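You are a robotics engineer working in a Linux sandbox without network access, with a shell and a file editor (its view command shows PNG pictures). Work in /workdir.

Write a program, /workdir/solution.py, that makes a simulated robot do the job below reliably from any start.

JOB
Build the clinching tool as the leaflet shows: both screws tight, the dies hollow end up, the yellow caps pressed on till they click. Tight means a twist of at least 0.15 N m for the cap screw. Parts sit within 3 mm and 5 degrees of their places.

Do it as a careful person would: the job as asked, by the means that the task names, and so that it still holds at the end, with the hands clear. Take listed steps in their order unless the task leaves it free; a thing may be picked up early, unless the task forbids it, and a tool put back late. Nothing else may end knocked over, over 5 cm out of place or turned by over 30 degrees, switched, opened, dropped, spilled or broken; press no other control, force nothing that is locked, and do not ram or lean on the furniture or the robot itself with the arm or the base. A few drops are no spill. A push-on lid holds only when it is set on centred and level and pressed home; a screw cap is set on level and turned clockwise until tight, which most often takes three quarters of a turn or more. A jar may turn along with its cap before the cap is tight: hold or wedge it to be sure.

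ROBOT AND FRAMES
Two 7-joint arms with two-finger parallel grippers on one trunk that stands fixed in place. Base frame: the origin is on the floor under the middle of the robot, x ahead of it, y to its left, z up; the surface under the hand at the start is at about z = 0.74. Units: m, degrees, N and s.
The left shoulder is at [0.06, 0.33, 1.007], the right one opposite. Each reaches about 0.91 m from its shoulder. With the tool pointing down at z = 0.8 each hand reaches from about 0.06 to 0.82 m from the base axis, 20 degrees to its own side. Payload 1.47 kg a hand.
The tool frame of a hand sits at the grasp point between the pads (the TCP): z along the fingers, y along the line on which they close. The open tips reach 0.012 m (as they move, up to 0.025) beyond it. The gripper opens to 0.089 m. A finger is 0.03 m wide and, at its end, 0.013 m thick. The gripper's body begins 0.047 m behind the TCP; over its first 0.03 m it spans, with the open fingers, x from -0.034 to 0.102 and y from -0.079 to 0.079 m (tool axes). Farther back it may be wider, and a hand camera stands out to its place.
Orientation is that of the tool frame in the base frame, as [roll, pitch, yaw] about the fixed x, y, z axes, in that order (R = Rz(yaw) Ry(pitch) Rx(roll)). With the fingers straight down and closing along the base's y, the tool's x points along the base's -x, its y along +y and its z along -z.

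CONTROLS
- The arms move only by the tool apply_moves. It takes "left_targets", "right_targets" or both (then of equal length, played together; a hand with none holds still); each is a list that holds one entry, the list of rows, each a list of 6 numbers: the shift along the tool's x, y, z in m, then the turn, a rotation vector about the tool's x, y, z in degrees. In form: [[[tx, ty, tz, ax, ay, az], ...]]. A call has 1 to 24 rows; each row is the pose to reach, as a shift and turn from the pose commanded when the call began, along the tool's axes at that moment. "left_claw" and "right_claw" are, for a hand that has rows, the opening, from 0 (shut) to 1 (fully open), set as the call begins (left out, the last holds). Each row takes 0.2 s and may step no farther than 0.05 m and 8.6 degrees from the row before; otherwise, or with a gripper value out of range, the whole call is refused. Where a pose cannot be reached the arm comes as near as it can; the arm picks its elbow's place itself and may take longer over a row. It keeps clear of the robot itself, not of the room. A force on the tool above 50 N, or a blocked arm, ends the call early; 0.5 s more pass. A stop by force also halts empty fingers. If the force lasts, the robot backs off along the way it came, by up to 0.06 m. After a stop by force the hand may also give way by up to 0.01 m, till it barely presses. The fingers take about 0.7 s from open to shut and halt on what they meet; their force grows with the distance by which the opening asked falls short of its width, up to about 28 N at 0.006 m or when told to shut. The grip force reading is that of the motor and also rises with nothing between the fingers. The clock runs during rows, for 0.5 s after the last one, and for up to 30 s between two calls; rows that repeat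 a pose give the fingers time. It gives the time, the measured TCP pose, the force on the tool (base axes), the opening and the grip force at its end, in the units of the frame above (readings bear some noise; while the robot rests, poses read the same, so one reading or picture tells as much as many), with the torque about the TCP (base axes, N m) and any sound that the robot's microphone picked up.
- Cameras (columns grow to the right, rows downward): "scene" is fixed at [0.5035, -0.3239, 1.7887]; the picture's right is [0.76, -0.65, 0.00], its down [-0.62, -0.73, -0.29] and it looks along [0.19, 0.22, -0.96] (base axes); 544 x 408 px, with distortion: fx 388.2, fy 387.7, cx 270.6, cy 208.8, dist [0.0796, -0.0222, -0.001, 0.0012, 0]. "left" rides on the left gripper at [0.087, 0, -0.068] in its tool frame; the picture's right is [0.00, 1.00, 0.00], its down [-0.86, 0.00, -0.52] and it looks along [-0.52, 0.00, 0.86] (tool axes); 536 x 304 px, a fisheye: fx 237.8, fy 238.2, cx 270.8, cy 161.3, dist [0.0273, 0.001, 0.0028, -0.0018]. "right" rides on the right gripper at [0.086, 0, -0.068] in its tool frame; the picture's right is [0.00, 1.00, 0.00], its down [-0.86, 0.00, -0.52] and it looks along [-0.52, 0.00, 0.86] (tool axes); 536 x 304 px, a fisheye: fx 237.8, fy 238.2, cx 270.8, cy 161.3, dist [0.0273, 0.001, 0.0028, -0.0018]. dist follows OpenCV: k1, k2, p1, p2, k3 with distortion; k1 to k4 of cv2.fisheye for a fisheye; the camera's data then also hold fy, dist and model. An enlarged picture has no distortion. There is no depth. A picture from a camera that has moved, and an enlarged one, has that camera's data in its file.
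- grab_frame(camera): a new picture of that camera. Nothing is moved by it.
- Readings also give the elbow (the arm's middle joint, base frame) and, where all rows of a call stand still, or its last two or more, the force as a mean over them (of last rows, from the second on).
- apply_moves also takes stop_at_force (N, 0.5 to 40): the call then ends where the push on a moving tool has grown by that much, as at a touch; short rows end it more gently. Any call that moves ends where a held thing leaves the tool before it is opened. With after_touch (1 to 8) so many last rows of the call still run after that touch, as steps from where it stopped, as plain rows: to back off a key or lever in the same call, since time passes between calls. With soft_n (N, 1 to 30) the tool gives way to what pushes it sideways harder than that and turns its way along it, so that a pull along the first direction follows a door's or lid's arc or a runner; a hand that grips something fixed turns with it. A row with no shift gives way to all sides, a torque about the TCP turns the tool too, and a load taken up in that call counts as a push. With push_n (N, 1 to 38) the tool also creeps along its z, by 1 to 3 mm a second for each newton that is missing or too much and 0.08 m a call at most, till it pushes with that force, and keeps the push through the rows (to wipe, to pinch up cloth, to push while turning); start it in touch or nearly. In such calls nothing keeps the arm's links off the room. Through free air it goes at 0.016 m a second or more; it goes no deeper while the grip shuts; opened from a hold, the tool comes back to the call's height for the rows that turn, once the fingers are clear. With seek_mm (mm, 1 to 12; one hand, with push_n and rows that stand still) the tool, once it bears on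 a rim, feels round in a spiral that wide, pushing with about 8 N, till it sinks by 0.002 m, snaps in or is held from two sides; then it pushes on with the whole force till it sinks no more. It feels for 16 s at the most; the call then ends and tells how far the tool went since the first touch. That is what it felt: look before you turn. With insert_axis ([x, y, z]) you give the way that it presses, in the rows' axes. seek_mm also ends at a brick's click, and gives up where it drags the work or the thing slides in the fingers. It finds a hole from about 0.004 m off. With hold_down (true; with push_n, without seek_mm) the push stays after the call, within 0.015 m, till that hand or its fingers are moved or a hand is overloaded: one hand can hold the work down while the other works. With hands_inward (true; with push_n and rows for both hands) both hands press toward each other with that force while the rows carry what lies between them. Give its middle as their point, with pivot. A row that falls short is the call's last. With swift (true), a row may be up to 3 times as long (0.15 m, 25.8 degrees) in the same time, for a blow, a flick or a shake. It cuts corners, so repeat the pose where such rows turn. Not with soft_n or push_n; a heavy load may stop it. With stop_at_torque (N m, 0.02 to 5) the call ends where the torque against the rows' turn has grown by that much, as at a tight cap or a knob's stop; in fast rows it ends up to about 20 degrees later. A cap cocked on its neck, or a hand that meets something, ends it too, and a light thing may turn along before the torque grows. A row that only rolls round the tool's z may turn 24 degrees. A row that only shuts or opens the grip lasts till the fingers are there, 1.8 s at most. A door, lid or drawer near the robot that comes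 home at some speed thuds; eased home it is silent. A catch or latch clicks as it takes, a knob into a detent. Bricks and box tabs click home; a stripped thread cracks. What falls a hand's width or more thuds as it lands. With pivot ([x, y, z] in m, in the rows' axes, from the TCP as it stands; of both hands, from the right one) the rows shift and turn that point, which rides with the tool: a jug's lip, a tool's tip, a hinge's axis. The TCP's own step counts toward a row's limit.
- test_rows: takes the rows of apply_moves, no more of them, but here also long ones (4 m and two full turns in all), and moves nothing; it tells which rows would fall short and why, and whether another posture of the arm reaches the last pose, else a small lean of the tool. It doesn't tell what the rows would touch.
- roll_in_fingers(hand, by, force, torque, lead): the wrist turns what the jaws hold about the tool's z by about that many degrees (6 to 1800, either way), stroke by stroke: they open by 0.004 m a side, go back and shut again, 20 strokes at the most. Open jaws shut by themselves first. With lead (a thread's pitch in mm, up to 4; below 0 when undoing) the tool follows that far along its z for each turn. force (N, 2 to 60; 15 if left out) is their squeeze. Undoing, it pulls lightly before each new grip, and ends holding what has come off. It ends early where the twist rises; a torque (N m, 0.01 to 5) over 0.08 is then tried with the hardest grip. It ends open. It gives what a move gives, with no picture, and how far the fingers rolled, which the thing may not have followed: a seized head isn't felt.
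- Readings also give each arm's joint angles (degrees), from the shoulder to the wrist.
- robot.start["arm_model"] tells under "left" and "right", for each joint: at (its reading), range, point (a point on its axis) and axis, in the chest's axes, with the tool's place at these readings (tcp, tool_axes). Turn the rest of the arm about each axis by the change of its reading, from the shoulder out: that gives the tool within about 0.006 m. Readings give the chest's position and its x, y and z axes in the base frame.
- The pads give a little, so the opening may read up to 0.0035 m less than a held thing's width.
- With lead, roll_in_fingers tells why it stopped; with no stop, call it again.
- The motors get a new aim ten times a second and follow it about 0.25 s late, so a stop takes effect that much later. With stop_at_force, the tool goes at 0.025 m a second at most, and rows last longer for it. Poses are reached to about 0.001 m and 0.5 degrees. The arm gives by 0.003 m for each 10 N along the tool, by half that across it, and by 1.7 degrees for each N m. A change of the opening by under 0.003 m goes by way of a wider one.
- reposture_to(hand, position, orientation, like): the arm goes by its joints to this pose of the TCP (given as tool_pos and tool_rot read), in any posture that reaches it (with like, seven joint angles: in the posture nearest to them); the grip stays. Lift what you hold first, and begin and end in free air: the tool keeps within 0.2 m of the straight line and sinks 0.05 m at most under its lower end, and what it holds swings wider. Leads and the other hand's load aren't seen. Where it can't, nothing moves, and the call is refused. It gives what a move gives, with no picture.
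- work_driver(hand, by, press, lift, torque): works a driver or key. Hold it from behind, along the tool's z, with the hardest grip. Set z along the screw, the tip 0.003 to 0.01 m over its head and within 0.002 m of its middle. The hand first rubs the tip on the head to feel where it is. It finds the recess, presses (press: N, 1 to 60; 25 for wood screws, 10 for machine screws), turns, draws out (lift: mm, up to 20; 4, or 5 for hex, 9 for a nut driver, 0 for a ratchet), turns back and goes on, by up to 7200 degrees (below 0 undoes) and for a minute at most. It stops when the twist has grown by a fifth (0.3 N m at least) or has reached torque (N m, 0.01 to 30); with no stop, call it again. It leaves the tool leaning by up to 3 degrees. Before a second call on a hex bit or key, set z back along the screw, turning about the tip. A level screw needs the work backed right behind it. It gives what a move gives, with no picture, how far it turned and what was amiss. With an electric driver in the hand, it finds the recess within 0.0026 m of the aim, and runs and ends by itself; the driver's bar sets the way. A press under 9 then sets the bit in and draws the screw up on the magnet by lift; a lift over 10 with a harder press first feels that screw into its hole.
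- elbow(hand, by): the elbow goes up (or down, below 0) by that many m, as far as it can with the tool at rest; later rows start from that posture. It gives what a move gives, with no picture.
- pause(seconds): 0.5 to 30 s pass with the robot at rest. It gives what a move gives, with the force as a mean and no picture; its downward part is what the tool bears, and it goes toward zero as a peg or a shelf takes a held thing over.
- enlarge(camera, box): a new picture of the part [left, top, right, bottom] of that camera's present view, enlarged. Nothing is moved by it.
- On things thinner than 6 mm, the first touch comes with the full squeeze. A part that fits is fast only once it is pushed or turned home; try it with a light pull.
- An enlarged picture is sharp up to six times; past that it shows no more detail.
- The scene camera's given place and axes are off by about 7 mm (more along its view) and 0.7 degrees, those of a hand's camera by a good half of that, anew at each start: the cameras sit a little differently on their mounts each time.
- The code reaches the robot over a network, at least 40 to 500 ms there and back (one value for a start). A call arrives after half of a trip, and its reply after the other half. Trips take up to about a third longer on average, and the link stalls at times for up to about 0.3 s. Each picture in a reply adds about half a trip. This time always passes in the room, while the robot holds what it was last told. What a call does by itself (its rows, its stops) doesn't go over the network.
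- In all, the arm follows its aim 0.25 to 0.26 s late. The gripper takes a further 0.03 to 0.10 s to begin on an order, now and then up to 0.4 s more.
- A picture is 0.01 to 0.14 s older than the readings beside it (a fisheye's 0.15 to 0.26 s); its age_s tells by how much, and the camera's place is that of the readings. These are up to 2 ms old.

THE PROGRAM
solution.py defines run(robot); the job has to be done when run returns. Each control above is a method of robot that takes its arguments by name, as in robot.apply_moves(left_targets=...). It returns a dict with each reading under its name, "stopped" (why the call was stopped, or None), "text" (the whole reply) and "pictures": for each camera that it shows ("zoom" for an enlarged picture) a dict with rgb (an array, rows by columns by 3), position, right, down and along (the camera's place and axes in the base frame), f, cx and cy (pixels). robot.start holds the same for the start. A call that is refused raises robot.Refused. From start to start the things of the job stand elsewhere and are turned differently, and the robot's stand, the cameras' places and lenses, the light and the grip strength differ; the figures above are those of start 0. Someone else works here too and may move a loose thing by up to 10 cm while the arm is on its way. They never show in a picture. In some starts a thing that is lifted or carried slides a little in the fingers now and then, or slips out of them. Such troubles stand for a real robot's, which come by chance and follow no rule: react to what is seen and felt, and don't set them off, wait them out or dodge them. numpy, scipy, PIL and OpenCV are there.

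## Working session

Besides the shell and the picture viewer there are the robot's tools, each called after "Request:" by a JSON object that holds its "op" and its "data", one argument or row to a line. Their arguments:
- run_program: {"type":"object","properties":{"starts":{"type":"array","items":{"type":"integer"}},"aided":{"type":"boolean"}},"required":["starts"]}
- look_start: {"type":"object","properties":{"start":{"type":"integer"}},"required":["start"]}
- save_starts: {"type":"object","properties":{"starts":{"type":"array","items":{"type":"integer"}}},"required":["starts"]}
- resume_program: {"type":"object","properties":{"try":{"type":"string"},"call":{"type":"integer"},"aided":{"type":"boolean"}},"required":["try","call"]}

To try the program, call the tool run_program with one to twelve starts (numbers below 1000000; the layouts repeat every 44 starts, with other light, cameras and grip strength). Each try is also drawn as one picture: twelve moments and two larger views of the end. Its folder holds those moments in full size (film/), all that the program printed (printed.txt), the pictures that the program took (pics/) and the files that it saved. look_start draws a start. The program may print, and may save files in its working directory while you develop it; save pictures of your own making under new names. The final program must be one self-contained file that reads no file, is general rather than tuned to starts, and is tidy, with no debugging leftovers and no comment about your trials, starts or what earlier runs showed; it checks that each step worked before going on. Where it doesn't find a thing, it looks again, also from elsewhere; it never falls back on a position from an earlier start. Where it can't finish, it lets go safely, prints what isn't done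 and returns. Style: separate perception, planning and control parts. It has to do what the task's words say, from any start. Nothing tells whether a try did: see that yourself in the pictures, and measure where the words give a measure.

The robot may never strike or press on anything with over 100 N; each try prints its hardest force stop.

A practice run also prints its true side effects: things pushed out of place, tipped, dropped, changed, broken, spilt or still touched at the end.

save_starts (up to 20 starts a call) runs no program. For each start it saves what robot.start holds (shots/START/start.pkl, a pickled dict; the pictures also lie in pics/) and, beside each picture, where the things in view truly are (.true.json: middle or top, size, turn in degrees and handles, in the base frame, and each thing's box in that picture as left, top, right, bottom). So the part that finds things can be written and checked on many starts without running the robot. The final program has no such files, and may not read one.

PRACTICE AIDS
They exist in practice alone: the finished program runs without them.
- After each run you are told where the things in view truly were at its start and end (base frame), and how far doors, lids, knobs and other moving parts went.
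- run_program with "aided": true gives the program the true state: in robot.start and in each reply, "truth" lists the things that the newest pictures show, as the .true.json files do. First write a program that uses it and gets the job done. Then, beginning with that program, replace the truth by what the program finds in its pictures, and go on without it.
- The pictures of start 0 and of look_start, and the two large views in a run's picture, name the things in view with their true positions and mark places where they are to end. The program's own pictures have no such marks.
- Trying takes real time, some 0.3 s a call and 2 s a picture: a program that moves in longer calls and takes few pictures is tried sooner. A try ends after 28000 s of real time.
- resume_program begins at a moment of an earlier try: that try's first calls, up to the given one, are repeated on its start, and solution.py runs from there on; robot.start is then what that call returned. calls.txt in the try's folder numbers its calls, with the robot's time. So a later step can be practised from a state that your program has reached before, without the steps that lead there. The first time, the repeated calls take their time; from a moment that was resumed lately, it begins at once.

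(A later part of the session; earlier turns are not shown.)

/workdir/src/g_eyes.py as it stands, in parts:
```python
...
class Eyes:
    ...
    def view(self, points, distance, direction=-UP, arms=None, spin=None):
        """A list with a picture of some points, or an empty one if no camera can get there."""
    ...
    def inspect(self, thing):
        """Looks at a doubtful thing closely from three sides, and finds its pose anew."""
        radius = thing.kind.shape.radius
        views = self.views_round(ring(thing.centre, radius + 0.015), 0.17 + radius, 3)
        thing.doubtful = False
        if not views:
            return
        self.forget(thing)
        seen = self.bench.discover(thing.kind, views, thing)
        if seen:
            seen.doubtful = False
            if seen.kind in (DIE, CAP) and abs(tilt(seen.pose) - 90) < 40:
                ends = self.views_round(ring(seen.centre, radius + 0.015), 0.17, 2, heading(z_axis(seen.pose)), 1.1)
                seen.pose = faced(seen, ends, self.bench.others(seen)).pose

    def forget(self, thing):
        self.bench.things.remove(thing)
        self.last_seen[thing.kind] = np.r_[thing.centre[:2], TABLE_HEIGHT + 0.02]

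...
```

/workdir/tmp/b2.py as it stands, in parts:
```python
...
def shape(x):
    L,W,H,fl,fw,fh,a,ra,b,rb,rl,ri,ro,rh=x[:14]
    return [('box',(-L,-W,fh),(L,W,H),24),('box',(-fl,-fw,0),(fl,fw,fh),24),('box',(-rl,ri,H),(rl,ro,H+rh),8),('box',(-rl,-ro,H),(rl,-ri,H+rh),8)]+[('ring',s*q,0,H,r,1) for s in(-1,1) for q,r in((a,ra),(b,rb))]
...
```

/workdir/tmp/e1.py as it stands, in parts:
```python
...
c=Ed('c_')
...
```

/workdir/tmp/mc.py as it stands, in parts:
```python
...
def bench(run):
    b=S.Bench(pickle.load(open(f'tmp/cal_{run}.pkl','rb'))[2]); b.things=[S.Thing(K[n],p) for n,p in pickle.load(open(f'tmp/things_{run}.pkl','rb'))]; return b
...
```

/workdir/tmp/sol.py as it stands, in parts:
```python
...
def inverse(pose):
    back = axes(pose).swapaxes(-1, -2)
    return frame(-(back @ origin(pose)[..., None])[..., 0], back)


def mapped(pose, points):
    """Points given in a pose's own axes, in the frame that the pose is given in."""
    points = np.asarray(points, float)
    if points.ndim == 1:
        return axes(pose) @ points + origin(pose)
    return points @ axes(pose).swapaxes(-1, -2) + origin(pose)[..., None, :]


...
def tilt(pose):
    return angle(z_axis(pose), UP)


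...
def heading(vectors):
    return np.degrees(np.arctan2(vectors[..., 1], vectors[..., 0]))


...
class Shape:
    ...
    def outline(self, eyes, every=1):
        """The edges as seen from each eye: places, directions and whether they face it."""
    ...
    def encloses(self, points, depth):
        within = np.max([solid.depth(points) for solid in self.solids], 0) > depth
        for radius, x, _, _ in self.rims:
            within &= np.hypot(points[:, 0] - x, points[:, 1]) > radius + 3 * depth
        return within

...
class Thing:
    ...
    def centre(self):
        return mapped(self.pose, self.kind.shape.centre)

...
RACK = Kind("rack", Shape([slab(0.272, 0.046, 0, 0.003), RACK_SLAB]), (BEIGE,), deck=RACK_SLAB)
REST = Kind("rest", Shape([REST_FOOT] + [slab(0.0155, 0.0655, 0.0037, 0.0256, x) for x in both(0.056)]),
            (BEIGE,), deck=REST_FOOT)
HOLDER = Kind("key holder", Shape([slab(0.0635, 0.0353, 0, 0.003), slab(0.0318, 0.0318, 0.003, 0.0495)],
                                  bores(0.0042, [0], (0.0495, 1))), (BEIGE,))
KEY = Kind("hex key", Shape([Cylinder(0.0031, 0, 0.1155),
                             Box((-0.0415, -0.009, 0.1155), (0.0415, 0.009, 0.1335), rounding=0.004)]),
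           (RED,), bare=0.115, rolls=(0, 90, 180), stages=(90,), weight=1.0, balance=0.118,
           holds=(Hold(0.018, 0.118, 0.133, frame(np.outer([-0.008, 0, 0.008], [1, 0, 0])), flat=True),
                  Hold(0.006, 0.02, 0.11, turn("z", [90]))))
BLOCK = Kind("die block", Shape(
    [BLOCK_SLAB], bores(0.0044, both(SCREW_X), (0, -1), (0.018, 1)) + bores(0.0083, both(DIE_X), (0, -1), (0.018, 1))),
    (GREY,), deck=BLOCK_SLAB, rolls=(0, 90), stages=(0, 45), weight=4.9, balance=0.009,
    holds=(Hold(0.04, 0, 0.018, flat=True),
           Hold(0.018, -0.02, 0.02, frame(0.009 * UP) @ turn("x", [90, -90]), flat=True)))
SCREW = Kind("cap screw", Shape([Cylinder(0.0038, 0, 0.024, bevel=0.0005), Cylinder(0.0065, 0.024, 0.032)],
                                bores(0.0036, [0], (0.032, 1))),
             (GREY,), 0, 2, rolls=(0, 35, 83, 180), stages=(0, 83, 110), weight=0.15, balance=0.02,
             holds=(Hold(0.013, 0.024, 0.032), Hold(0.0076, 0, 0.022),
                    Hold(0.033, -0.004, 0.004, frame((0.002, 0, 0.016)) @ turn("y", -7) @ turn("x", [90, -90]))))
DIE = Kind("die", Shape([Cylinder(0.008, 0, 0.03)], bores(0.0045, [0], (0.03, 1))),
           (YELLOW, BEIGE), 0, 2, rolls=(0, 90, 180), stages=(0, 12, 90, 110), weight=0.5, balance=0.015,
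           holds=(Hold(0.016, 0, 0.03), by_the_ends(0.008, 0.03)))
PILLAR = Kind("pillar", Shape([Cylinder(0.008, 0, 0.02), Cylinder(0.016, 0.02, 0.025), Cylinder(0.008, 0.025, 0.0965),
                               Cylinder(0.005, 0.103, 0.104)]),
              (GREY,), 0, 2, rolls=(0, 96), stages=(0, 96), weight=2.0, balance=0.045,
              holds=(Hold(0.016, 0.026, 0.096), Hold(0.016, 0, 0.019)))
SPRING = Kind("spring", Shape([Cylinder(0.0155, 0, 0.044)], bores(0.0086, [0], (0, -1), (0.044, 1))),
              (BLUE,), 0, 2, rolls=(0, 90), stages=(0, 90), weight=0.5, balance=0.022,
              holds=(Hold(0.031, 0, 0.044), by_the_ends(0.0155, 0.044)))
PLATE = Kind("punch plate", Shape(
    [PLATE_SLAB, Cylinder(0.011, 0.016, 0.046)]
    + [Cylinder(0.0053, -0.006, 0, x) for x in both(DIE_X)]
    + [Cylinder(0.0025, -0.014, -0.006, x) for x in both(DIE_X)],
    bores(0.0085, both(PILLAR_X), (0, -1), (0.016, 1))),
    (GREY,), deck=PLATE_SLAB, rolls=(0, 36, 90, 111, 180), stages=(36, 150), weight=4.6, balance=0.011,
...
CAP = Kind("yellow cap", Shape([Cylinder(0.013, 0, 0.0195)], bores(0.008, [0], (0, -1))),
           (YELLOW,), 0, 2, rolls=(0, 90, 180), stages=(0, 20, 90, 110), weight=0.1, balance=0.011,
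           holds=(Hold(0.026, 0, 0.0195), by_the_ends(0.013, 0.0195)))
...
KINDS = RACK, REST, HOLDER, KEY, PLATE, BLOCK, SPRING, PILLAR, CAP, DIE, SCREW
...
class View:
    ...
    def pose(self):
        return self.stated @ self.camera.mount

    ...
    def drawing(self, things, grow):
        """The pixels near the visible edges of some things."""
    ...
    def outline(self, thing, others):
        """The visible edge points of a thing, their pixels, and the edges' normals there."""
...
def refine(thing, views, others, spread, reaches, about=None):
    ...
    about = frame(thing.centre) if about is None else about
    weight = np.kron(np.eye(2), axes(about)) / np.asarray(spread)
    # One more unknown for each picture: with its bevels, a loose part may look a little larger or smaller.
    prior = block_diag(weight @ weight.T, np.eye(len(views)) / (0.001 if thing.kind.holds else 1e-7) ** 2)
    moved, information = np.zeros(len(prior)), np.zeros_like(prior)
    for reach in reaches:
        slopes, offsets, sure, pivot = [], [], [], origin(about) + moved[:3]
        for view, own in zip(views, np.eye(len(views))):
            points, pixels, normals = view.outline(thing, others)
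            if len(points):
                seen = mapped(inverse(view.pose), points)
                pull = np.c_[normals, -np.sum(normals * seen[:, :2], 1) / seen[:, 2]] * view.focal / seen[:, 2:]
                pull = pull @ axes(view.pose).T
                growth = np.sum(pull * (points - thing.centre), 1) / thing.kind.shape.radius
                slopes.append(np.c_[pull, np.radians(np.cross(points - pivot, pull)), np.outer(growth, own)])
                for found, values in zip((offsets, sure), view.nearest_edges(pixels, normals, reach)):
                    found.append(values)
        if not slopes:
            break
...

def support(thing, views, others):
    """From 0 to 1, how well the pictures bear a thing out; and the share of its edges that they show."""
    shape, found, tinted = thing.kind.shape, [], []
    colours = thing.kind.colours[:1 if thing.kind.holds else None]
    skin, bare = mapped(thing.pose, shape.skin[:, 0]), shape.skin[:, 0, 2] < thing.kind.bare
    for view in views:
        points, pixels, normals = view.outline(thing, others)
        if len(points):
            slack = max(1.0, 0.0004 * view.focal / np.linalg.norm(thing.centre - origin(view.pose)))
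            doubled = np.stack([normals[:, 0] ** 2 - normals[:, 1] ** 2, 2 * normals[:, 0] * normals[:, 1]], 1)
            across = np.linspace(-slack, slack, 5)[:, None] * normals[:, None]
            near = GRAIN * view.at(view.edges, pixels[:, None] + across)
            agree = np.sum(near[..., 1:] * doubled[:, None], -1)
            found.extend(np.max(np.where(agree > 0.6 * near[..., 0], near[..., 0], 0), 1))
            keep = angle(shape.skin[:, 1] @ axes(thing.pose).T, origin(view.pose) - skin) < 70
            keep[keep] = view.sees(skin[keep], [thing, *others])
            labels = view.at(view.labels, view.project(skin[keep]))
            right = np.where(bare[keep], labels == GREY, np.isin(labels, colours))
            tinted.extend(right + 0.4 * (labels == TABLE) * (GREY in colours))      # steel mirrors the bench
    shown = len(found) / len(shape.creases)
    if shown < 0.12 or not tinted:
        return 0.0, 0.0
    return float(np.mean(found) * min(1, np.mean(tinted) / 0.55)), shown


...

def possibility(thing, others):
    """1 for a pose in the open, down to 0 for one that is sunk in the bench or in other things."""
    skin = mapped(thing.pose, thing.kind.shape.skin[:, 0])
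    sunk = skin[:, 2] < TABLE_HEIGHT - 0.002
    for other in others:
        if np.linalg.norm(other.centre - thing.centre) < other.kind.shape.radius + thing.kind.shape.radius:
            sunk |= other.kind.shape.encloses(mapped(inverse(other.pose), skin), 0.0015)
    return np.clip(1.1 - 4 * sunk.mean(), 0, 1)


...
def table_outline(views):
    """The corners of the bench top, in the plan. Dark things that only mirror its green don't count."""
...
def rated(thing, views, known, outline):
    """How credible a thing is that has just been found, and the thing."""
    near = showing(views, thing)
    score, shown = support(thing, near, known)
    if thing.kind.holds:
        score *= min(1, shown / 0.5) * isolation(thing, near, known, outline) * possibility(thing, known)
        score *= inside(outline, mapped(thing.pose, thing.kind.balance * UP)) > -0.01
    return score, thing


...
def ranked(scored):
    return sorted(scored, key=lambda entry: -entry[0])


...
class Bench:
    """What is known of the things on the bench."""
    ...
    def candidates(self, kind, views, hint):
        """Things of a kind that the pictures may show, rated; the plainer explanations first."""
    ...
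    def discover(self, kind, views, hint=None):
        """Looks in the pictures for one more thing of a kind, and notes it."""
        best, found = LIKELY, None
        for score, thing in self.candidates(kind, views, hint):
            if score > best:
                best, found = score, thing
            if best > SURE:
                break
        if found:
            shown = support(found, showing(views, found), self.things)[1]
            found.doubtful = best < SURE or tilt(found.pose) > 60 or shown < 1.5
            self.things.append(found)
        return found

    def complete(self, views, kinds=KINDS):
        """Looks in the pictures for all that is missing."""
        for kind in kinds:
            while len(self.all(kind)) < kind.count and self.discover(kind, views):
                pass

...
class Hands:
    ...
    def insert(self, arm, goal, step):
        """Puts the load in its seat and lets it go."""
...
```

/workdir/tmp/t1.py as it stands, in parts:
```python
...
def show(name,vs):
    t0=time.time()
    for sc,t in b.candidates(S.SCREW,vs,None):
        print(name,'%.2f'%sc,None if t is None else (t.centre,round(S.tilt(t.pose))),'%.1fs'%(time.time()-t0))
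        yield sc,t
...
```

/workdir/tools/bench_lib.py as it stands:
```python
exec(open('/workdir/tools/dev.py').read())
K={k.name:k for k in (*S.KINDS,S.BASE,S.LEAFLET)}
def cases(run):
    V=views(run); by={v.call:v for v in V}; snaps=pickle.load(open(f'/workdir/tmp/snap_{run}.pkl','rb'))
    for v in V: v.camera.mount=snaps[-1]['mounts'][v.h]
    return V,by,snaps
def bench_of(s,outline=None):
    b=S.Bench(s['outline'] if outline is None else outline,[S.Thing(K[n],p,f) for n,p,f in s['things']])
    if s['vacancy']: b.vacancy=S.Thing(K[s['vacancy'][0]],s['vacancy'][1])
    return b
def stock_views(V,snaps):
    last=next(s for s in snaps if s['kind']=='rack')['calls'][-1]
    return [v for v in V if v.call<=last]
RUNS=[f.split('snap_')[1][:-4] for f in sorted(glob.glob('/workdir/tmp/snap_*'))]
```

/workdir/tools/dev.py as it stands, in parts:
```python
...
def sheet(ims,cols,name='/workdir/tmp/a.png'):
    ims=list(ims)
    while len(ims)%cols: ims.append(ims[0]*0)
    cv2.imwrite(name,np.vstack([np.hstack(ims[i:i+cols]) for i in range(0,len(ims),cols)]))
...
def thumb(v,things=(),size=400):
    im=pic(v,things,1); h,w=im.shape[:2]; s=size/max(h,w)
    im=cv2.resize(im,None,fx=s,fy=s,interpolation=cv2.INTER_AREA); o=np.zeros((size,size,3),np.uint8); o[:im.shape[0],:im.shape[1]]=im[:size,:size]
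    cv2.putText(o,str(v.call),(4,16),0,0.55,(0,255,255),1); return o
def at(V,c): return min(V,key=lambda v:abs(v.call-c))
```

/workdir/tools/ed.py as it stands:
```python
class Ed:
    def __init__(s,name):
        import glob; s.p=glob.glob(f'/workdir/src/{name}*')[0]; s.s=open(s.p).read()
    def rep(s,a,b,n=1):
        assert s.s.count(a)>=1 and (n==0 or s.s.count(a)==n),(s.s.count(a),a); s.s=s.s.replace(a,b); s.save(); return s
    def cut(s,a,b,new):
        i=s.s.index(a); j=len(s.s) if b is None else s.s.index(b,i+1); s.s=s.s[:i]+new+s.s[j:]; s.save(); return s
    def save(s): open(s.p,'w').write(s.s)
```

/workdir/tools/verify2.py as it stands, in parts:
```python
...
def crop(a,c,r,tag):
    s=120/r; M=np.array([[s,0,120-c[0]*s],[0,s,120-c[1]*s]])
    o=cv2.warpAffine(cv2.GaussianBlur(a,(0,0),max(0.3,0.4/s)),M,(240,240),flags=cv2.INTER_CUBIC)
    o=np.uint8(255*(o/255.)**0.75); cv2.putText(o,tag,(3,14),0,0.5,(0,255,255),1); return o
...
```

Request:
{"op": "run_program", "data": {
  "starts": [57,38,22,9]
}}

```text
start 57: the program ran to its end; ended at 771 s after 392 calls; force stops 0; side effects: none; picture: runs/035_start57/film.png
truly, at the start (base frame, m): die block middle [0.656, 0.365, 0.749], turned 179.0 degrees; clinch die middle [0.323, 0.293, 0.755], turned 49.0 degrees; guide pillar middle [0.382, 0.335, 0.792], turned -113.0 degrees; die spring middle [0.299, -0.272, 0.762], turned 83.0 degrees; clinch die middle [0.517, 0.118, 0.755], turned -86.0 degrees; guide pillar middle [0.384, 0.455, 0.792], turned 2.0 degrees; die spring middle [0.309, 0.058, 0.762], turned -4.0 degrees; punch plate middle [0.593, -0.169, 0.766], turned 110.0 degrees; cap screw middle [0.502, 0.103, 0.745], turned -94.0 degrees; stop cap middle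 [0.289, -0.042, 0.75], turned 72.0 degrees; cap screw middle [0.344, 0.096, 0.745], turned -57.0 degrees; stop cap middle [0.501, 0.034, 0.75], turned 135.0 degrees; t-handle hex key middle [0.39, -0.332, 0.811], turned -90.0 degrees
truly, at the end (base frame, m): die block middle [0.656, 0.365, 0.749], turned 179.0 degrees; clinch die middle [0.323, 0.293, 0.755], turned 49.0 degrees; guide pillar middle [0.382, 0.335, 0.792], turned -113.0 degrees; die spring middle [0.299, -0.272, 0.762], turned 83.0 degrees; clinch die middle [0.517, 0.118, 0.755], turned -86.0 degrees; guide pillar middle [0.384, 0.455, 0.792], turned 2.0 degrees; die spring middle [0.309, 0.058, 0.762], turned -4.0 degrees; punch plate middle [0.593, -0.169, 0.766], turned 110.0 degrees; cap screw middle [0.502, 0.103, 0.745], turned -94.0 degrees; stop cap middle [0.289, -0.042, 0.75], turned 72.0 degrees; cap screw middle [0.344, 0.096, 0.745], turned -57.0 degrees; stop cap middle [0.501, 0.034, 0.75], turned 135.0 degrees; t-handle hex key middle [0.39, -0.332, 0.811], turned -90.0 degrees
outline [ 0.204 -0.596] [0.98  0.704]
275 [0.34  0.096 0.746] 3 screw 0.59 [0.344 0.096 0.746] T83 die 0.00 illar 0.30
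290 [ 0.58  -0.212  0.746] 3 screw 0.17 die 0.00 illar 0.20
308 [0.52  0.444 0.764] 3 screw 0.24 die 0.00 illar 0.01
323 [0.516 0.38  0.764] 3 screw 0.23 die 0.00 illar 0.13
339 [ 0.6   -0.26   0.746] 3 screw 0.17 die 0.00 illar 0.25
355 [ 0.556 -0.144  0.746] 3 screw 0.40 [ 0.528 -0.1    0.832] T156 die 0.00 illar 0.11
373 [0.382 0.438 0.746] 3 screw 0.25 die 0.00 illar 0.07
388 [ 0.538 -0.096  0.746] 3 screw 0.46 [ 0.476 -0.074  0.746] T83 die 0.00 illar 0.17

start 38: the program ran to its end; ended at 512 s after 267 calls; force stops 0; side effects: none; picture: runs/035_start38/film.png
truly, at the start (base frame, m): die block middle [0.449, 0.265, 0.749], turned 118.0 degrees; clinch die middle [0.433, 0.543, 0.755], turned -154.0 degrees; guide pillar middle [0.325, 0.353, 0.792], turned -165.0 degrees; die spring middle [0.326, 0.031, 0.762], turned -149.0 degrees; clinch die middle [0.739, 0.404, 0.755], turned -113.0 degrees; guide pillar middle [0.466, 0.408, 0.792], turned 96.0 degrees; die spring middle [0.359, -0.032, 0.762], turned 33.0 degrees; punch plate middle [0.541, -0.336, 0.776], turned -103.0 degrees; cap screw middle [0.697, 0.359, 0.756], turned 11.0 degrees; stop cap middle [0.49, -0.155, 0.75], turned -55.0 degrees; cap screw middle [0.587, 0.045, 0.756], turned -46.0 degrees; stop cap middle [0.299, -0.157, 0.75], turned -111.0 degrees; t-handle hex key middle [0.44, -0.332, 0.811], turned -90.0 degrees
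truly, at the end (base frame, m): die block middle [0.449, 0.265, 0.749], turned 118.0 degrees; clinch die middle [0.433, 0.543, 0.755], turned -154.0 degrees; guide pillar middle [0.325, 0.353, 0.792], turned -165.0 degrees; die spring middle [0.326, 0.031, 0.762], turned -149.0 degrees; clinch die middle [0.739, 0.404, 0.755], turned -113.0 degrees; guide pillar middle [0.466, 0.408, 0.792], turned 96.0 degrees; die spring middle [0.359, -0.032, 0.762], turned 33.0 degrees; punch plate middle [0.541, -0.336, 0.776], turned -103.0 degrees; cap screw middle [0.697, 0.359, 0.756], turned 11.0 degrees; stop cap middle [0.49, -0.155, 0.75], turned -55.0 degrees; cap screw middle [0.587, 0.045, 0.756], turned -46.0 degrees; stop cap middle [0.299, -0.157, 0.75], turned -111.0 degrees; t-handle hex key middle [0.44, -0.332, 0.811], turned -90.0 degrees
outline [ 0.252 -0.6  ] [1.032 0.7  ]
154 [0.564 0.38  0.764] 3 screw 0.00 die 0.00 illar 0.01
169 [0.568 0.444 0.764] 3 screw 0.29 die 0.00 illar 0.13
186 [ 0.544 -0.24   0.746] 3 screw 0.28 die 0.00 illar 0.11
203 [0.462 0.394 0.746] 3 screw 0.20 die 0.00 illar 0.19
219 [ 0.58  -0.318  0.746] 3 screw 0.26 die 0.00 illar 0.10
234 [ 0.418 -0.08   0.746] 3 screw 0.26 die 0.00 illar 0.19
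249 [ 0.594 -0.244  0.746] 3 screw 0.31 [ 0.564 -0.319  0.746] T83 die 0.00 illar 0.23
263 [0.418 0.176 0.746] 3 screw 0.53 [0.467 0.132 0.775] T16 die 0.00 illar 0.21

start 22: the program ran to its end; ended at 593 s after 294 calls; force stops 0; side effects: none; picture: runs/035_start22/film.png
truly, at the start (base frame, m): die block middle [0.267, 0.084, 0.749], turned 67.0 degrees; clinch die middle [0.25, 0.343, 0.755], turned 55.0 degrees; guide pillar middle [0.654, 0.214, 0.792], turned 178.0 degrees; die spring middle [0.277, -0.01, 0.762], turned 19.0 degrees; clinch die middle [0.733, 0.223, 0.755], turned -169.0 degrees; guide pillar middle [0.409, 0.155, 0.792], turned 168.0 degrees; die spring middle [0.394, -0.209, 0.762], turned 145.0 degrees; punch plate middle [0.566, -0.324, 0.77], turned -37.0 degrees; cap screw middle [0.605, 0.174, 0.756], turned 161.0 degrees; stop cap middle [0.594, 0.13, 0.75], turned -27.0 degrees; cap screw middle [0.496, 0.046, 0.746], turned 88.0 degrees; stop cap middle [0.606, -0.205, 0.75], turned 143.0 degrees; t-handle hex key middle [0.39, -0.382, 0.811], turned -90.0 degrees; leaflet middle [0.811, -0.069, 0.873], turned -94.0 degrees
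truly, at the end (base frame, m): die block middle [0.267, 0.084, 0.749], turned 67.0 degrees; clinch die middle [0.25, 0.343, 0.755], turned 55.0 degrees; guide pillar middle [0.654, 0.214, 0.792], turned 178.0 degrees; die spring middle [0.277, -0.01, 0.762], turned 19.0 degrees; clinch die middle [0.733, 0.223, 0.755], turned -169.0 degrees; guide pillar middle [0.409, 0.155, 0.792], turned 168.0 degrees; die spring middle [0.394, -0.209, 0.762], turned 145.0 degrees; punch plate middle [0.566, -0.324, 0.77], turned -37.0 degrees; cap screw middle [0.605, 0.174, 0.756], turned 161.0 degrees; stop cap middle [0.594, 0.13, 0.75], turned -27.0 degrees; cap screw middle [0.496, 0.046, 0.746], turned 88.0 degrees; stop cap middle [0.606, -0.205, 0.75], turned 143.0 degrees; t-handle hex key middle [0.39, -0.382, 0.811], turned -90.0 degrees
outline [ 0.2   -0.648] [0.984 0.652]
184 [ 0.504 -0.314  0.746] 3 screw 0.11 die 0.00 illar 0.04
202 [0.518 0.396 0.764] 3 screw 0.27 die 0.00 illar 0.08
217 [0.514 0.33  0.764] 3 screw 0.00 die 0.00 illar 0.02
232 [ 0.594 -0.38   0.746] 3 screw 0.34 [ 0.554 -0.326  0.796] T32 die 0.00 illar 0.21
247 [0.368 0.126 0.746] 3 screw 0.44 [0.268 0.103 0.773] T35 die 0.00 illar 0.85 [0.409 0.155 0.792] T0
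262 [ 0.37  -0.13   0.746] 3 screw 0.33 [ 0.365 -0.123  0.745] T78 die 0.00 illar 0.15
277 [ 0.46  -0.132  0.746] 3 screw 0.50 [ 0.371 -0.135  0.747] T73 die 0.00 illar 0.22
290 [0.46  0.124 0.746] 3 screw 0.44 [0.367 0.132 0.745] T98 die 0.00 illar 0.20

start 9: the program ran to its end; ended at 908 s after 469 calls; force stops 0; side effects: none; picture: runs/035_start9/film.png
truly, at the start (base frame, m): die block middle [0.403, 0.193, 0.749], turned -6.0 degrees; clinch die middle [0.356, 0.313, 0.755], turned 6.0 degrees; guide pillar middle [0.417, 0.279, 0.792], turned 18.0 degrees; die spring middle [0.659, -0.184, 0.762], turned -115.0 degrees; clinch die middle [0.443, 0.341, 0.755], turned -57.0 degrees; guide pillar middle [0.388, 0.371, 0.792], turned -64.0 degrees; die spring middle [0.37, -0.151, 0.762], turned -51.0 degrees; punch plate middle [0.584, -0.396, 0.766], turned 171.0 degrees; cap screw middle [0.53, 0.24, 0.745], turned 84.0 degrees; stop cap middle [0.383, -0.26, 0.75], turned -139.0 degrees; cap screw middle [0.736, 0.313, 0.756], turned 106.0 degrees; stop cap middle [0.504, -0.212, 0.75], turned 146.0 degrees; t-handle hex key middle [0.44, -0.382, 0.811], turned -90.0 degrees; leaflet middle [0.831, -0.055, 0.873], turned -85.0 degrees
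truly, at the end (base frame, m): die block middle [0.403, 0.193, 0.749], turned -6.0 degrees; clinch die middle [0.356, 0.313, 0.755], turned 6.0 degrees; guide pillar middle [0.417, 0.279, 0.792], turned 18.0 degrees; die spring middle [0.659, -0.184, 0.762], turned -115.0 degrees; clinch die middle [0.443, 0.341, 0.755], turned -57.0 degrees; guide pillar middle [0.388, 0.371, 0.792], turned -64.0 degrees; die spring middle [0.37, -0.151, 0.762], turned -51.0 degrees; punch plate middle [0.584, -0.396, 0.766], turned 171.0 degrees; cap screw middle [0.53, 0.24, 0.745], turned 84.0 degrees; stop cap middle [0.383, -0.26, 0.75], turned -139.0 degrees; cap screw middle [0.736, 0.313, 0.756], turned 106.0 degrees; stop cap middle [0.504, -0.212, 0.75], turned 146.0 degrees; t-handle hex key middle [0.44, -0.382, 0.811], turned -90.0 degrees
outline [ 0.252 -0.648] [1.028 0.648]
360 [0.526 0.24  0.746] 3 screw 0.58 [0.53  0.24  0.745] T81 die 0.00 illar 0.11
374 [0.564 0.33  0.764] 3 screw 0.47 [0.53  0.24  0.746] T83 die 0.00 illar 0.08
388 [0.566 0.392 0.764] 3 screw 0.21 die 0.00 illar 0.11
404 [0.38  0.356 0.746] 3 screw 0.26 die 0.00 illar 0.00
418 [0.508 0.126 0.746] 3 screw 0.21 die 0.00 illar 0.08
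436 [ 0.496 -0.358  0.746] 3 screw 0.22 die 0.00 illar 0.11
450 [ 0.418 -0.128  0.746] 3 screw 0.32 [ 0.415 -0.123  0.745] T76 die 0.00 illar 0.22
465 [ 0.508 -0.128  0.746] 3 screw 0.32 [ 0.419 -0.129  0.762] T39 die 0.00 illar 0.20
```

```bash
cd /workdir && for s in 57 9 22 38; do echo == $s; grep -v can_follow runs/035_start$s/trace.txt | cut -c1-110; done
```

```text
== 57
   8    14 discover leaflet [ 0.8053 -0.0344  0.8728] T0 q0.69 
   8    14 discover base [0.4252 0.0499 0.7555] T0 q0.85 
  87   124 track leaflet True q0.87 d(-6.6 -1.4 -0.0)mm (-0.0 -0.0 -0.4)deg 
  87   124 discover rack [0.5201 0.3605 0.749 ] T0 q0.84 
  87   124 discover hex key [ 0.3892 -0.3309  0.8089] T2 q0.82 
  87   124 discover die none [10.8s]
  87   124 discover cap screw [0.3232 0.2933 0.756 ] T0 q0.89 [4.7s]
  87   124 discover cap screw [0.5015 0.1039 0.7457] T83 q0.46 [24.5s]
  87   124 take_stock 17 things [88.7s]
  98   172 discover hex key [ 0.3901 -0.3314  0.8097] T2 q0.69 
 111   192 discover cap screw none [6.6s]
 124   216 discover cap screw [0.5015 0.1035 0.7457] T83 q0.56 [6.5s]
 204   336 discover cap screw [0.3507 0.098  0.7457] T83 q0.53 [18.7s]
 217   378 discover cap screw [0.368  0.1781 0.7447] T88 q0.66 
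 231   399 track key holder True q0.87 d(0.1 -0.1 -0.0)mm (0.0 -0.0 -0.4)deg 
== 9
   8    15 discover leaflet [ 0.8262 -0.0521  0.8728] T0 q0.57 
   8    15 discover base [0.4675 0.0021 0.7555] T0 q0.61 
  88   131 track leaflet True q0.87 d(2.5 -2.4 0.0)mm (0.0 -0.0 0.0)deg 
  88   131 discover rack [0.5696 0.3099 0.749 ] T0 q0.79 
  88   131 discover hex key [ 0.4396 -0.3816  0.8086] T2 q0.83 
  88   131 discover yellow cap [ 0.383  -0.2605  0.7497] T0 q0.88 
  88   131 discover die none [14.7s]
  88   131 take_stock 17 things [67.9s]
  98   179 discover hex key [ 0.4395 -0.3816  0.8094] T2 q0.77 
 112   204 discover yellow cap [ 0.3829 -0.2604  0.7498] T0 q0.93 
 173   294 discover die none [11.4s]
 186   326 discover cap screw [0.3529 0.3163 0.7585] T22 q0.40 [7.8s]
 201   357 discover die none [3.0s]
 216   384 discover die none [6.2s]
 230   413 discover die none [5.0s]
 246   440 discover die [0.356  0.3127 0.7553] T1 q0.81 [3.3s]
 266   469 discover cap screw none [4.5s]
 286   500 discover cap screw [0.4263 0.1366 0.7457] T83 q0.48 [6.8s]
 303   528 discover cap screw [0.4153 0.1238 0.7442] T88 q0.44 [7.2s]
 318   564 track key holder True q0.76 d(-0.3 0.2 -0.0)mm (-0.0 -0.0 -0.1)deg 
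== 22
   8    14 discover leaflet [ 0.8128 -0.0689  0.8728] T0 q0.92 
   8    14 discover base [0.4251 0.     0.7555] T0 q0.85 
  89   128 track leaflet True q0.92 d(-3.7 0.5 -0.0)mm (-0.0 -0.0 -0.2)deg 
  89   128 discover rack [0.5203 0.3101 0.749 ] T0 q0.85 
  89   128 discover hex key [ 0.3908 -0.3871  0.8091] T2 q0.65 [6.8s]
  89   128 discover yellow cap [0.5942 0.1299 0.7498] T0 q0.88 
  89   128 discover cap screw [0.4965 0.0463 0.7457] T83 q0.52 [24.7s]
  89   128 take_stock 18 things [83.4s]
  99   175 discover hex key [ 0.39   -0.3817  0.8094] T1 q0.82 
 113   196 discover yellow cap [0.5941 0.1299 0.7497] T0 q0.88 
 129   222 discover cap screw [0.4956 0.0458 0.7464] T91 q0.60 [5.6s]
 143   250 track key holder True q0.80 d(0.1 -0.2 -0.0)mm (-0.0 0.0 -0.1)deg 
== 38
   8    14 discover leaflet [0.8665 0.0622 0.8728] T0 q0.66 
   8    14 discover base [0.4697 0.0494 0.7555] T0 q0.81 
  87   116 track leaflet True q0.85 d(-7.0 1.6 -0.0)mm (-0.0 0.0 0.3)deg 
  87   116 discover rack [0.5698 0.3602 0.749 ] T0 q0.85 
  87   116 discover hex key [ 0.4393 -0.3307  0.8098] T2 q0.84 
  87   116 take_stock 18 things [53.2s]
  98   163 discover hex key [ 0.4399 -0.3316  0.8091] T1 q0.72 
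 111   185 track key holder True q0.80 d(0.6 -0.1 -0.0)mm (-0.0 0.0 -0.1)deg 
```

```bash
cd /workdir && export OMP_NUM_THREADS=1 OPENBLAS_NUM_THREADS=1 && cat >> tools/snap.py <<'EOF'
EOF
sed -i 's/^M.pickle=None/_c=M.Bench.candidates\ndef cand(s,kind,views,hint):\n    if sys._getframe(1).f_code.co_name!="discover":\n        out.append(dict(kind="decoy "+kind.name,things=[(t.kind.name,t.pose.copy(),t.fitted) for t in s.things],outline=s.outline,calls=[v.call for v in views],hint=None,vacancy=None,found=None,mounts={k:c.mount for k,c in cams.items()}))\n        return [(0.0,None)]\n    return _c(s,kind,views,hint)\nM.Bench.candidates=cand/' tools/snap.py && (printf '%s\n' "035_start57 392" "035_start9 469" "035_start22 294" "035_start38 267" | xargs -P2 -L1 python3 tools/snap.py) 2>&1 | grep -v "screw 0.00" | cut -c1-200
cat > tmp/t8.py <<'EOF'
exec(open('/workdir/tools/bench_lib.py').read())
ims=[]
for r,cs in (('035_start57',(217,)),('035_start9',(286,303))):
    V,by,sn=cases(r)
    for s in sn:
        if s['kind']=='cap screw' and s['calls'] and s['calls'][-1] in cs:
            b=bench_of(s); T=S.Thing(S.SCREW,s['found']); vs=[by[c] for c in s['calls']]
            print(r,s['calls'],T.centre,S.rated(T,vs,b.things,b.outline)[0],[np.round(S.support(T,[v],b.things),2) for v in vs], None if s['hint'] is None else s['hint'][:3,3])
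            ims+=[crop(v,T,b.things,300,2.2) for v in vs]
sheet(ims,3)
EOF
python3 tmp/t8.py
```

```text
outline [ 0.204 -0.596] [0.98  0.704]
outline [ 0.252 -0.648] [1.028 0.648]
outline [ 0.252 -0.6  ] [1.032 0.7  ]
outline [ 0.2   -0.648] [0.984 0.652]
035_start57 [208, 213, 217] [0.368  0.1781 0.7447] 0.6603773832321167 [array([0.66, 0.52]), array([0., 0.]), array([0., 0.])] [0.3349 0.0972 0.7438]
035_start9 [272, 276, 282, 286] [0.4263 0.1366 0.7457] 0.47763270139694214 [array([0., 0.]), array([0., 0.]), array([0.52, 0.83]), array([0.42, 0.61])] None
035_start9 [291, 298, 303] [0.4153 0.1238 0.7442] 0.44039061665534973 [array([0.25, 0.61]), array([0.45, 0.59]), array([0.58, 0.77])] [0.4422 0.1376 0.7438]
```

View /workdir/tmp/a.png

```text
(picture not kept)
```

```bash
cd /workdir && cp -r src tmp/src_035 && python3 - <<'EOF'
import sys; sys.path.insert(0,'tools')
from ed import Ed
e=Ed('c_')
e.rep('''def support(thing, views, others):
    """From 0 to 1, how well the pictures bear a thing out; and the share of its edges that they show."""''','''def support(thing, views, others, rivals=()):
    """From 0 to 1, how well the pictures bear a thing out; and the share of its edges that they show.
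    Edges that may as well be those of its rivals don't count."""''')
e.rep('''        points, pixels, normals = view.outline(thing, others)
        if len(points):
            slack = max(''','''        _, pixels, normals = view.outline(thing, others)
        if rivals and len(pixels):
            own = ~view.at(view.drawing(rivals, 3), pixels)
            pixels, normals = pixels[own], normals[own]
        if len(pixels):
            slack = max(''')
e.rep('''    for other in others:
        if np.linalg.norm(other.centre - thing.centre) < other.kind.shape.radius + thing.kind.shape.radius:
            sunk |= other.kind.shape.encloses(mapped(inverse(other.pose), skin), 0.0015)
''','''    for other in neighbours(thing, others, 0):
        sunk |= other.kind.shape.encloses(mapped(inverse(other.pose), skin), 0.0015)
        sunk |= other.kind is thing.kind and np.linalg.norm(other.centre - thing.centre) < 0.006
''')
e.rep('''def possibility(thing, others):''','''def neighbours(thing, others, gap):
    reach = thing.kind.shape.radius + gap
    return [other for other in others if np.linalg.norm(other.centre - thing.centre) < other.kind.shape.radius + reach]


def possibility(thing, others):''')
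e.rep("    score, shown = support(thing, near, known)\n","    score, shown = support(thing, near, known, neighbours(thing, known, 0.05))\n")
e=Ed('g_')
e.rep('''        if seen:
            seen.doubtful = False
''','''        if seen:
            seen.doubtful = np.linalg.norm(seen.centre - thing.centre) > radius + 0.01      # it was out of the middle
''')
EOF
cat > tools/bench_close.py <<'EOF'
"""bench_close.py PART N : true and false scores of screws in close views"""
exec(open('/workdir/tools/bench_lib.py').read())
TRUE={'035_start57':[(0.344,0.096),(0.502,0.103)],'035_start9':[(0.53,0.24)],'035_start22':[(0.496,0.046)],'035_start38':[]}
runs=sorted([r for r in RUNS if not r.startswith('026')],key=lambda r:not r.startswith('035'))
for run in runs[int(sys.argv[1])::int(sys.argv[2])]:
    V,by,sn=cases(run); o=S.table_outline(stock_views(V,sn)); out=[]
    for s in sn:
        if s['kind']=='decoy cap screw' or s['kind']=='cap screw' and s['hint'] is not None:
            b=bench_of(s,o); vs=[by[c] for c in s['calls']]
            if not vs: continue
            if run in TRUE:   # phantoms of the run itself are taken off
                b.things=[t for t in b.things if t.kind is not S.SCREW or S.tilt(t.pose)<5 or any(np.hypot(*(t.centre[:2]-p))<0.01 for p in TRUE[run])]
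            hint=None if s['hint'] is None else S.Thing(S.SCREW,s['hint'])
            c=[(sc,t) for sc,t in b.candidates(S.SCREW,vs,hint) if t is not None]
            tr=TRUE.get(run,[] if s['found'] is None else [S.Thing(S.SCREW,s['found']).centre[:2]])
            ok=lambda t:any(np.hypot(*(t.centre[:2]-p))<0.02 for p in tr)
            g=max([sc for sc,t in c if ok(t)],default=0); bad=max([(sc,t.centre.round(2).tolist()) for sc,t in c if not ok(t)],default=(0,0))
            out.append('%d%s:%s%.2f%s'%(s['calls'][-1],'h' if hint else '','T%.2f/'%g if g else '',bad[0],bad[1] if bad[0]>0.3 else ''))
    print(run,*out,flush=True)
EOF
export OMP_NUM_THREADS=1 OPENBLAS_NUM_THREADS=1; python3 -c "exec(open('tools/dev.py').read())"
(python3 tools/bench_close.py 0 2 > tmp/c0.txt 2>&1 &  python3 tools/bench_close.py 1 2 > tmp/c1.txt 2>&1; wait); cat tmp/c0.txt tmp/c1.txt
```

```text
035_start22 129h:T0.61/0.03 184:0.03 202:0.28 217:0.00 232:0.16 247:0.28 262:0.25 277:0.35[0.37, -0.13, 0.75] 290:0.30
035_start57 111h:0.24 124h:T0.55/0.11 217h:T0.58/0.53[0.39, 0.04, 0.78] 275:T0.60/0.00 290:0.16 308:0.25 323:0.00 339:0.19 355:0.21 373:0.25 388:0.16
025_start1 129h:T0.72/0.00 229h:T0.61/0.00 292h:T0.60/0.00
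028_start22 130h:T0.48/0.15 231h:T0.70/0.00
030_start44 221h:T0.54/0.00 265h:T0.55/0.00 307h:T0.56/0.00
030_start66 114h:T0.47/0.05
032_start141 110h:T0.61/0.00
035_start38 154:0.00 169:0.30[0.57, 0.49, 0.75] 186:0.32[0.6, -0.24, 0.76] 203:0.15 219:0.23 234:0.21 249:0.22 263:0.22
035_start9 186h:0.40[0.35, 0.32, 0.76] 266h:0.19 303h:0.26 360:T0.59/0.00 374:T0.48/0.00 388:0.22 404:0.15 418:0.22 436:0.25 450:0.27 465:0.35[0.42, -0.13, 0.75]
025_start9 301h:0.36[0.35, 0.31, 0.76] 340h:0.13 404h:T0.60/0.00 502h:T0.49/0.00 570h:T0.74/0.00 596h:T0.70/0.00 617h:T0.65/0.04 657h:T0.66/0.00
029_start57 111h:0.30[0.32, 0.29, 0.75] 124h:T0.60/0.27 229h:T0.60/0.00
030_start53 124h:T0.64/0.00
032_start135 123h:T0.73/0.00 227h:T0.64/0.05
032_start145 111h:T0.57/0.10 127h:T0.52/0.25
```

```bash
cd /workdir && cat > tmp/t8.py <<'EOF'
exec(open('/workdir/tools/bench_lib.py').read())
ims=[]
for r,cs in (('035_start57',(217,)),('035_start9',(465,)),('035_start22',(277,))):
    V,by,sn=cases(r)
    for s in sn:
        if 'cap screw' in s['kind'] and s['calls'] and s['calls'][-1] in cs:
            b=bench_of(s); vs=[by[c] for c in s['calls']]
            if r=='035_start9': b.things=[t for t in b.things if t.kind is not S.SCREW or S.tilt(t.pose)<5]
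            c=[(sc,t) for sc,t in b.candidates(S.SCREW,vs,None) if t is not None and np.hypot(*(t.centre[:2]-(0.344,0.096)))>0.02]
            sc,T=S.ranked(c)[0]
            print(r,s['calls'],T.centre,S.tilt(T.pose),sc,[np.round(S.support(T,[v],b.things,S.neighbours(T,b.things,0.05)),2) for v in vs])
            ims+=[crop(v,T,b.things,260,2.2) for v in vs]
sheet(ims,3)
EOF
python3 tmp/t8.py
```

```text
035_start57 [208, 213, 217] [0.3914 0.0387 0.7813] 46.35641348707696 0.5281559547575393 [array([0.86, 0.22]), array([0., 0.]), array([0., 0.])]
035_start9 [455, 460, 465] [ 0.4243 -0.1255  0.7522] 164.18050525777835 0.3454865349190576 [array([0., 0.]), array([0.38, 0.46]), array([0.73, 0.13])]
035_start22 [267, 272, 277] [ 0.3723 -0.1268  0.7536] 171.95774294383025 0.35037275489800834 [array([0., 0.]), array([0.29, 0.41]), array([0., 0.])]
```

View /workdir/tmp/a.png

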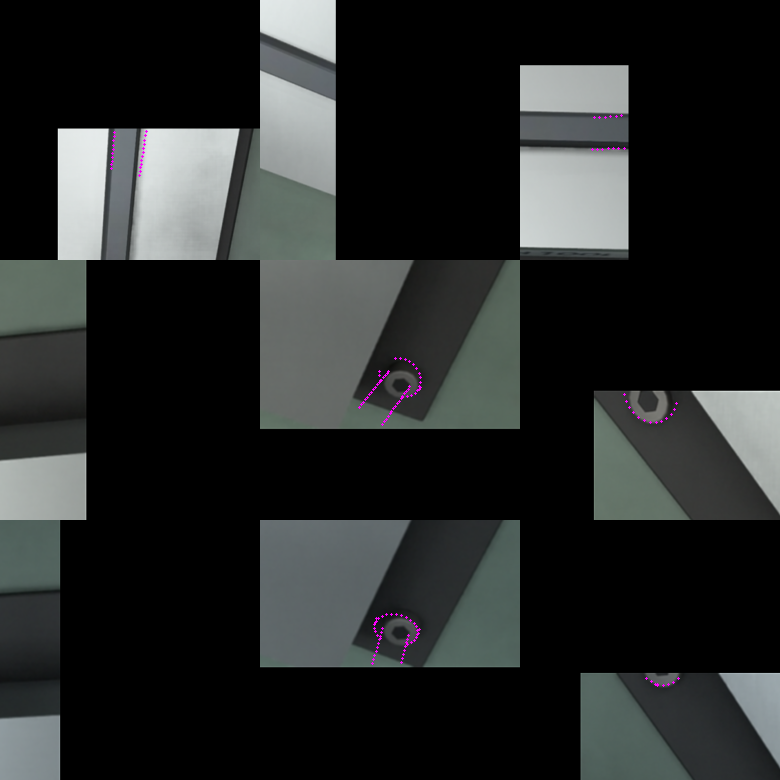

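```bash
cd /workdir && python3 - <<'EOF'
import sys; sys.path.insert(0,'tools')
from ed import Ed
Ed('c_').rep("score *= min(1, shown / 0.5) *","score *= min(1, shown / 0.9) *")
e=Ed('g_')
e.rep('''        self.forget(thing)
        seen = self.bench.discover(thing.kind, views, thing)
''','''        self.forget(thing)
        self.bench.complete(views, PARTS[:PARTS.index(thing.kind)])     # it may be another part that is missing
        seen = self.bench.discover(thing.kind, views, thing)
''')
e.rep("        kinds = [other for other in KINDS if other.holds or other is kind]\n","        kinds = PARTS if kind in PARTS else (kind, *PARTS)\n")
Ed('b_').rep("KINDS = RACK, REST, HOLDER, KEY, PLATE, BLOCK, SPRING, PILLAR, CAP, DIE, SCREW\n","PARTS = KEY, PLATE, BLOCK, SPRING, PILLAR, CAP, DIE, SCREW\nKINDS = RACK, REST, HOLDER, *PARTS\n")
EOF
cat > tools/bench_survey.py <<'EOF'
exec(open('/workdir/tools/bench_lib.py').read())
for run in RUNS[int(sys.argv[1])::int(sys.argv[2])]:
    V,by,sn=cases(run); s=next(s for s in sn if s['kind']=='rack'); vs=[by[c] for c in s['calls']]
    for v in V: v.camera.mount=s['mounts'][v.h]
    b=bench_of(s,S.table_outline(stock_views(V,sn))); t0=time.time(); b.complete(vs)
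    old=[S.Thing(K[x['kind']],x['found']) for x in sn if x['calls']==s['calls'] and x['found'] is not None]
    def lone(t,L): return not any(o.kind is t.kind and np.linalg.norm(o.centre-t.centre)<0.004 for o in L)
    d=lambda t:'%s(%.3f,%.3f T%.0f)'%(t.kind.name,*t.centre[:2],S.tilt(t.pose))
    print(run,len(b.things),'lost:',[d(t) for t in old if lone(t,b.things)],'gained:',[d(t) for t in b.things[2:] if lone(t,old)],'doubt',[t.kind.name for t in b.things if t.doubtful and t.loose],'%.0fs'%(time.time()-t0),flush=True)
EOF
export OMP_NUM_THREADS=1 OPENBLAS_NUM_THREADS=1; python3 -c "exec(open('tools/dev.py').read())"
(python3 tools/bench_survey.py 0 2 > tmp/c0.txt 2>&1 &  python3 tools/bench_survey.py 1 2 > tmp/c1.txt 2>&1; wait); cat tmp/c0.txt tmp/c1.txt
```

```text
Still running in the background as job /tmp/bash_jobs.1000/b557e6215ed3 (pid 24129).
```

```bash
sed 's/_start/_/' /tmp/bash_jobs.1000/b557e6215ed3/stdout
```

```text
025_1 18 lost: [] gained: [] doubt ['hex key', 'pillar', 'cap screw'] 76s
026_46 17 lost: [] gained: [] doubt ['hex key', 'spring'] 72s
026_55 18 lost: [] gained: [] doubt ['hex key', 'die'] 58s
028_22 18 lost: [] gained: [] doubt ['hex key', 'yellow cap', 'cap screw'] 71s
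030_44 18 lost: [] gained: [] doubt ['hex key', 'yellow cap'] 58s
030_66 18 lost: [] gained: [] doubt ['hex key', 'cap screw'] 76s
032_141 18 lost: [] gained: [] doubt ['hex key', 'cap screw'] 65s
035_22 18 lost: [] gained: [] doubt ['hex key', 'yellow cap', 'cap screw'] 80s
035_57 17 lost: ['cap screw(0.323,0.293 T0)'] gained: ['cap screw(0.318,0.293 T26)'] doubt ['hex key', 'cap screw', 'cap screw'] 97s
025_9 17 lost: ['cap screw(0.354,0.316 T17)'] gained: ['cap screw(0.354,0.309 T17)'] doubt ['hex key', 'yellow cap'] 70s
026_50 18 lost: [] gained: [] doubt ['hex key', 'pillar', 'yellow cap'] 61s
026_62 18 lost: ['punch plate(0.464,-0.156 T65)'] gained: ['punch plate(0.463,-0.172 T111)'] doubt ['hex key', 'punch plate', 'cap screw'] 70s
029_57 17 lost: ['cap screw(0.323,0.293 T0)', 'cap screw(0.501,0.102 T83)'] gained: ['cap screw(0.324,0.294 T10)', 'cap screw(0.344,0.096 T83)'] doubt ['hex key', 'cap screw', 'cap screw'] 103s
030_53 18 lost: [] gained: [] doubt ['hex key', 'die', 'cap screw'] 82s
032_135 18 lost: [] gained: [] doubt ['hex key', 'yellow cap', 'cap screw'] 77s
032_145 17 lost: ['cap screw(0.344,0.096 T83)'] gained: ['cap screw(0.322,0.298 T25)'] doubt ['hex key', 'cap screw', 'cap screw'] 109s
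035_38 18 lost: [] gained: [] doubt ['hex key'] 46s
035_9 17 lost: [] gained: [] doubt ['hex key', 'yellow cap'] 59s
```

```bash
cd /workdir && sed -i 's/tilt(found.pose) > 60 or shown < 1.5/tilt(found.pose) > 5 or shown < 1.5/' src/d_bench.py && grep -E "discover|take_stock" runs/026_start62/trace.txt | head -9 | cut -c1-100; grep -E "discover|take_stock" runs/026_start46/trace.txt | head -8 | cut -c1-100; diff <(cat tmp/src_034/*.py) <(cat src/*.py) | grep -c '^[<>]'; awk 'length>120' src/*.py | head; python3 -m pyflakes tmp/sol.py 2>/dev/null | head
```

```text
   8    14 discover leaflet [ 0.8    -0.0876  0.8728] T0 q0.44 [3.2s]
   8    14 discover base [4.217e-01 1.000e-04 7.555e-01] T0 q0.59 
  12    24 discover leaflet [ 0.8005 -0.0873  0.8728] T0 q0.50 
  12    24 discover base [ 4.245e-01 -7.000e-04  7.555e-01] T0 q0.53 
  91   140 discover rack [0.5195 0.3098 0.749 ] T0 q0.82 [4.1s]
  91   140 discover hex key [ 0.3915 -0.3815  0.8092] T3 q0.84 
  91   140 discover punch plate [ 0.4644 -0.156   0.7659] T65 q0.49 [32.1s]
  91   140 discover cap screw [0.4896 0.3012 0.756 ] T0 q0.59 [21.2s]
  91   140 take_stock 18 things [120.7s]
   8    13 discover leaflet [ 0.9711 -0.0233  0.8728] T0 q0.73 
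   8    13 discover base [0.6184 0.0509 0.7555] T0 q0.88 
  85   117 discover rack [0.7201 0.3599 0.749 ] T0 q0.82 
  85   117 discover rest none 
  85   117 discover hex key [ 0.5897 -0.3314  0.8097] T2 q0.88 
  85   117 discover spring [ 0.4452 -0.0661  0.762 ] T0 q0.83 
  85   117 take_stock 17 things [100.0s]
  95   162 discover hex key [ 0.5905 -0.3319  0.8088] T1 q0.73 
108
```

```bash
cd /workdir && grep -l "discover rest none\|discover rack none" runs/02[5-9]*/trace.txt runs/03*/trace.txt; cat > tmp/t9.py <<'EOF'
exec(open('/workdir/tools/bench_lib.py').read())
V,by,sn=cases('026_start46'); s=next(s for s in sn if s['kind']=='rest'); vs=[by[c] for c in s['calls']]; b=bench_of(s,S.table_outline(stock_views(V,sn)))
print([(round(sc,2),None if t is None else (t.centre.round(3),round(S.heading(t.pose[:3,0])))) for sc,t in b.candidates(S.REST,vs,None)])
b=bench_of([x for x in sn if x['calls']==s['calls']][-1]); 
R=[v for v in vs if v.h=='right'][4:]
sheet([thumb(v,b.things,420) for v in R],3)
EOF
python3 tmp/t9.py
```

```text
runs/026_start46/trace.txt
runs/031_start90/trace.txt
runs/032_start134/trace.txt
[(0.3, (array([ 0.688, -0.241,  0.753]), 94))]
```

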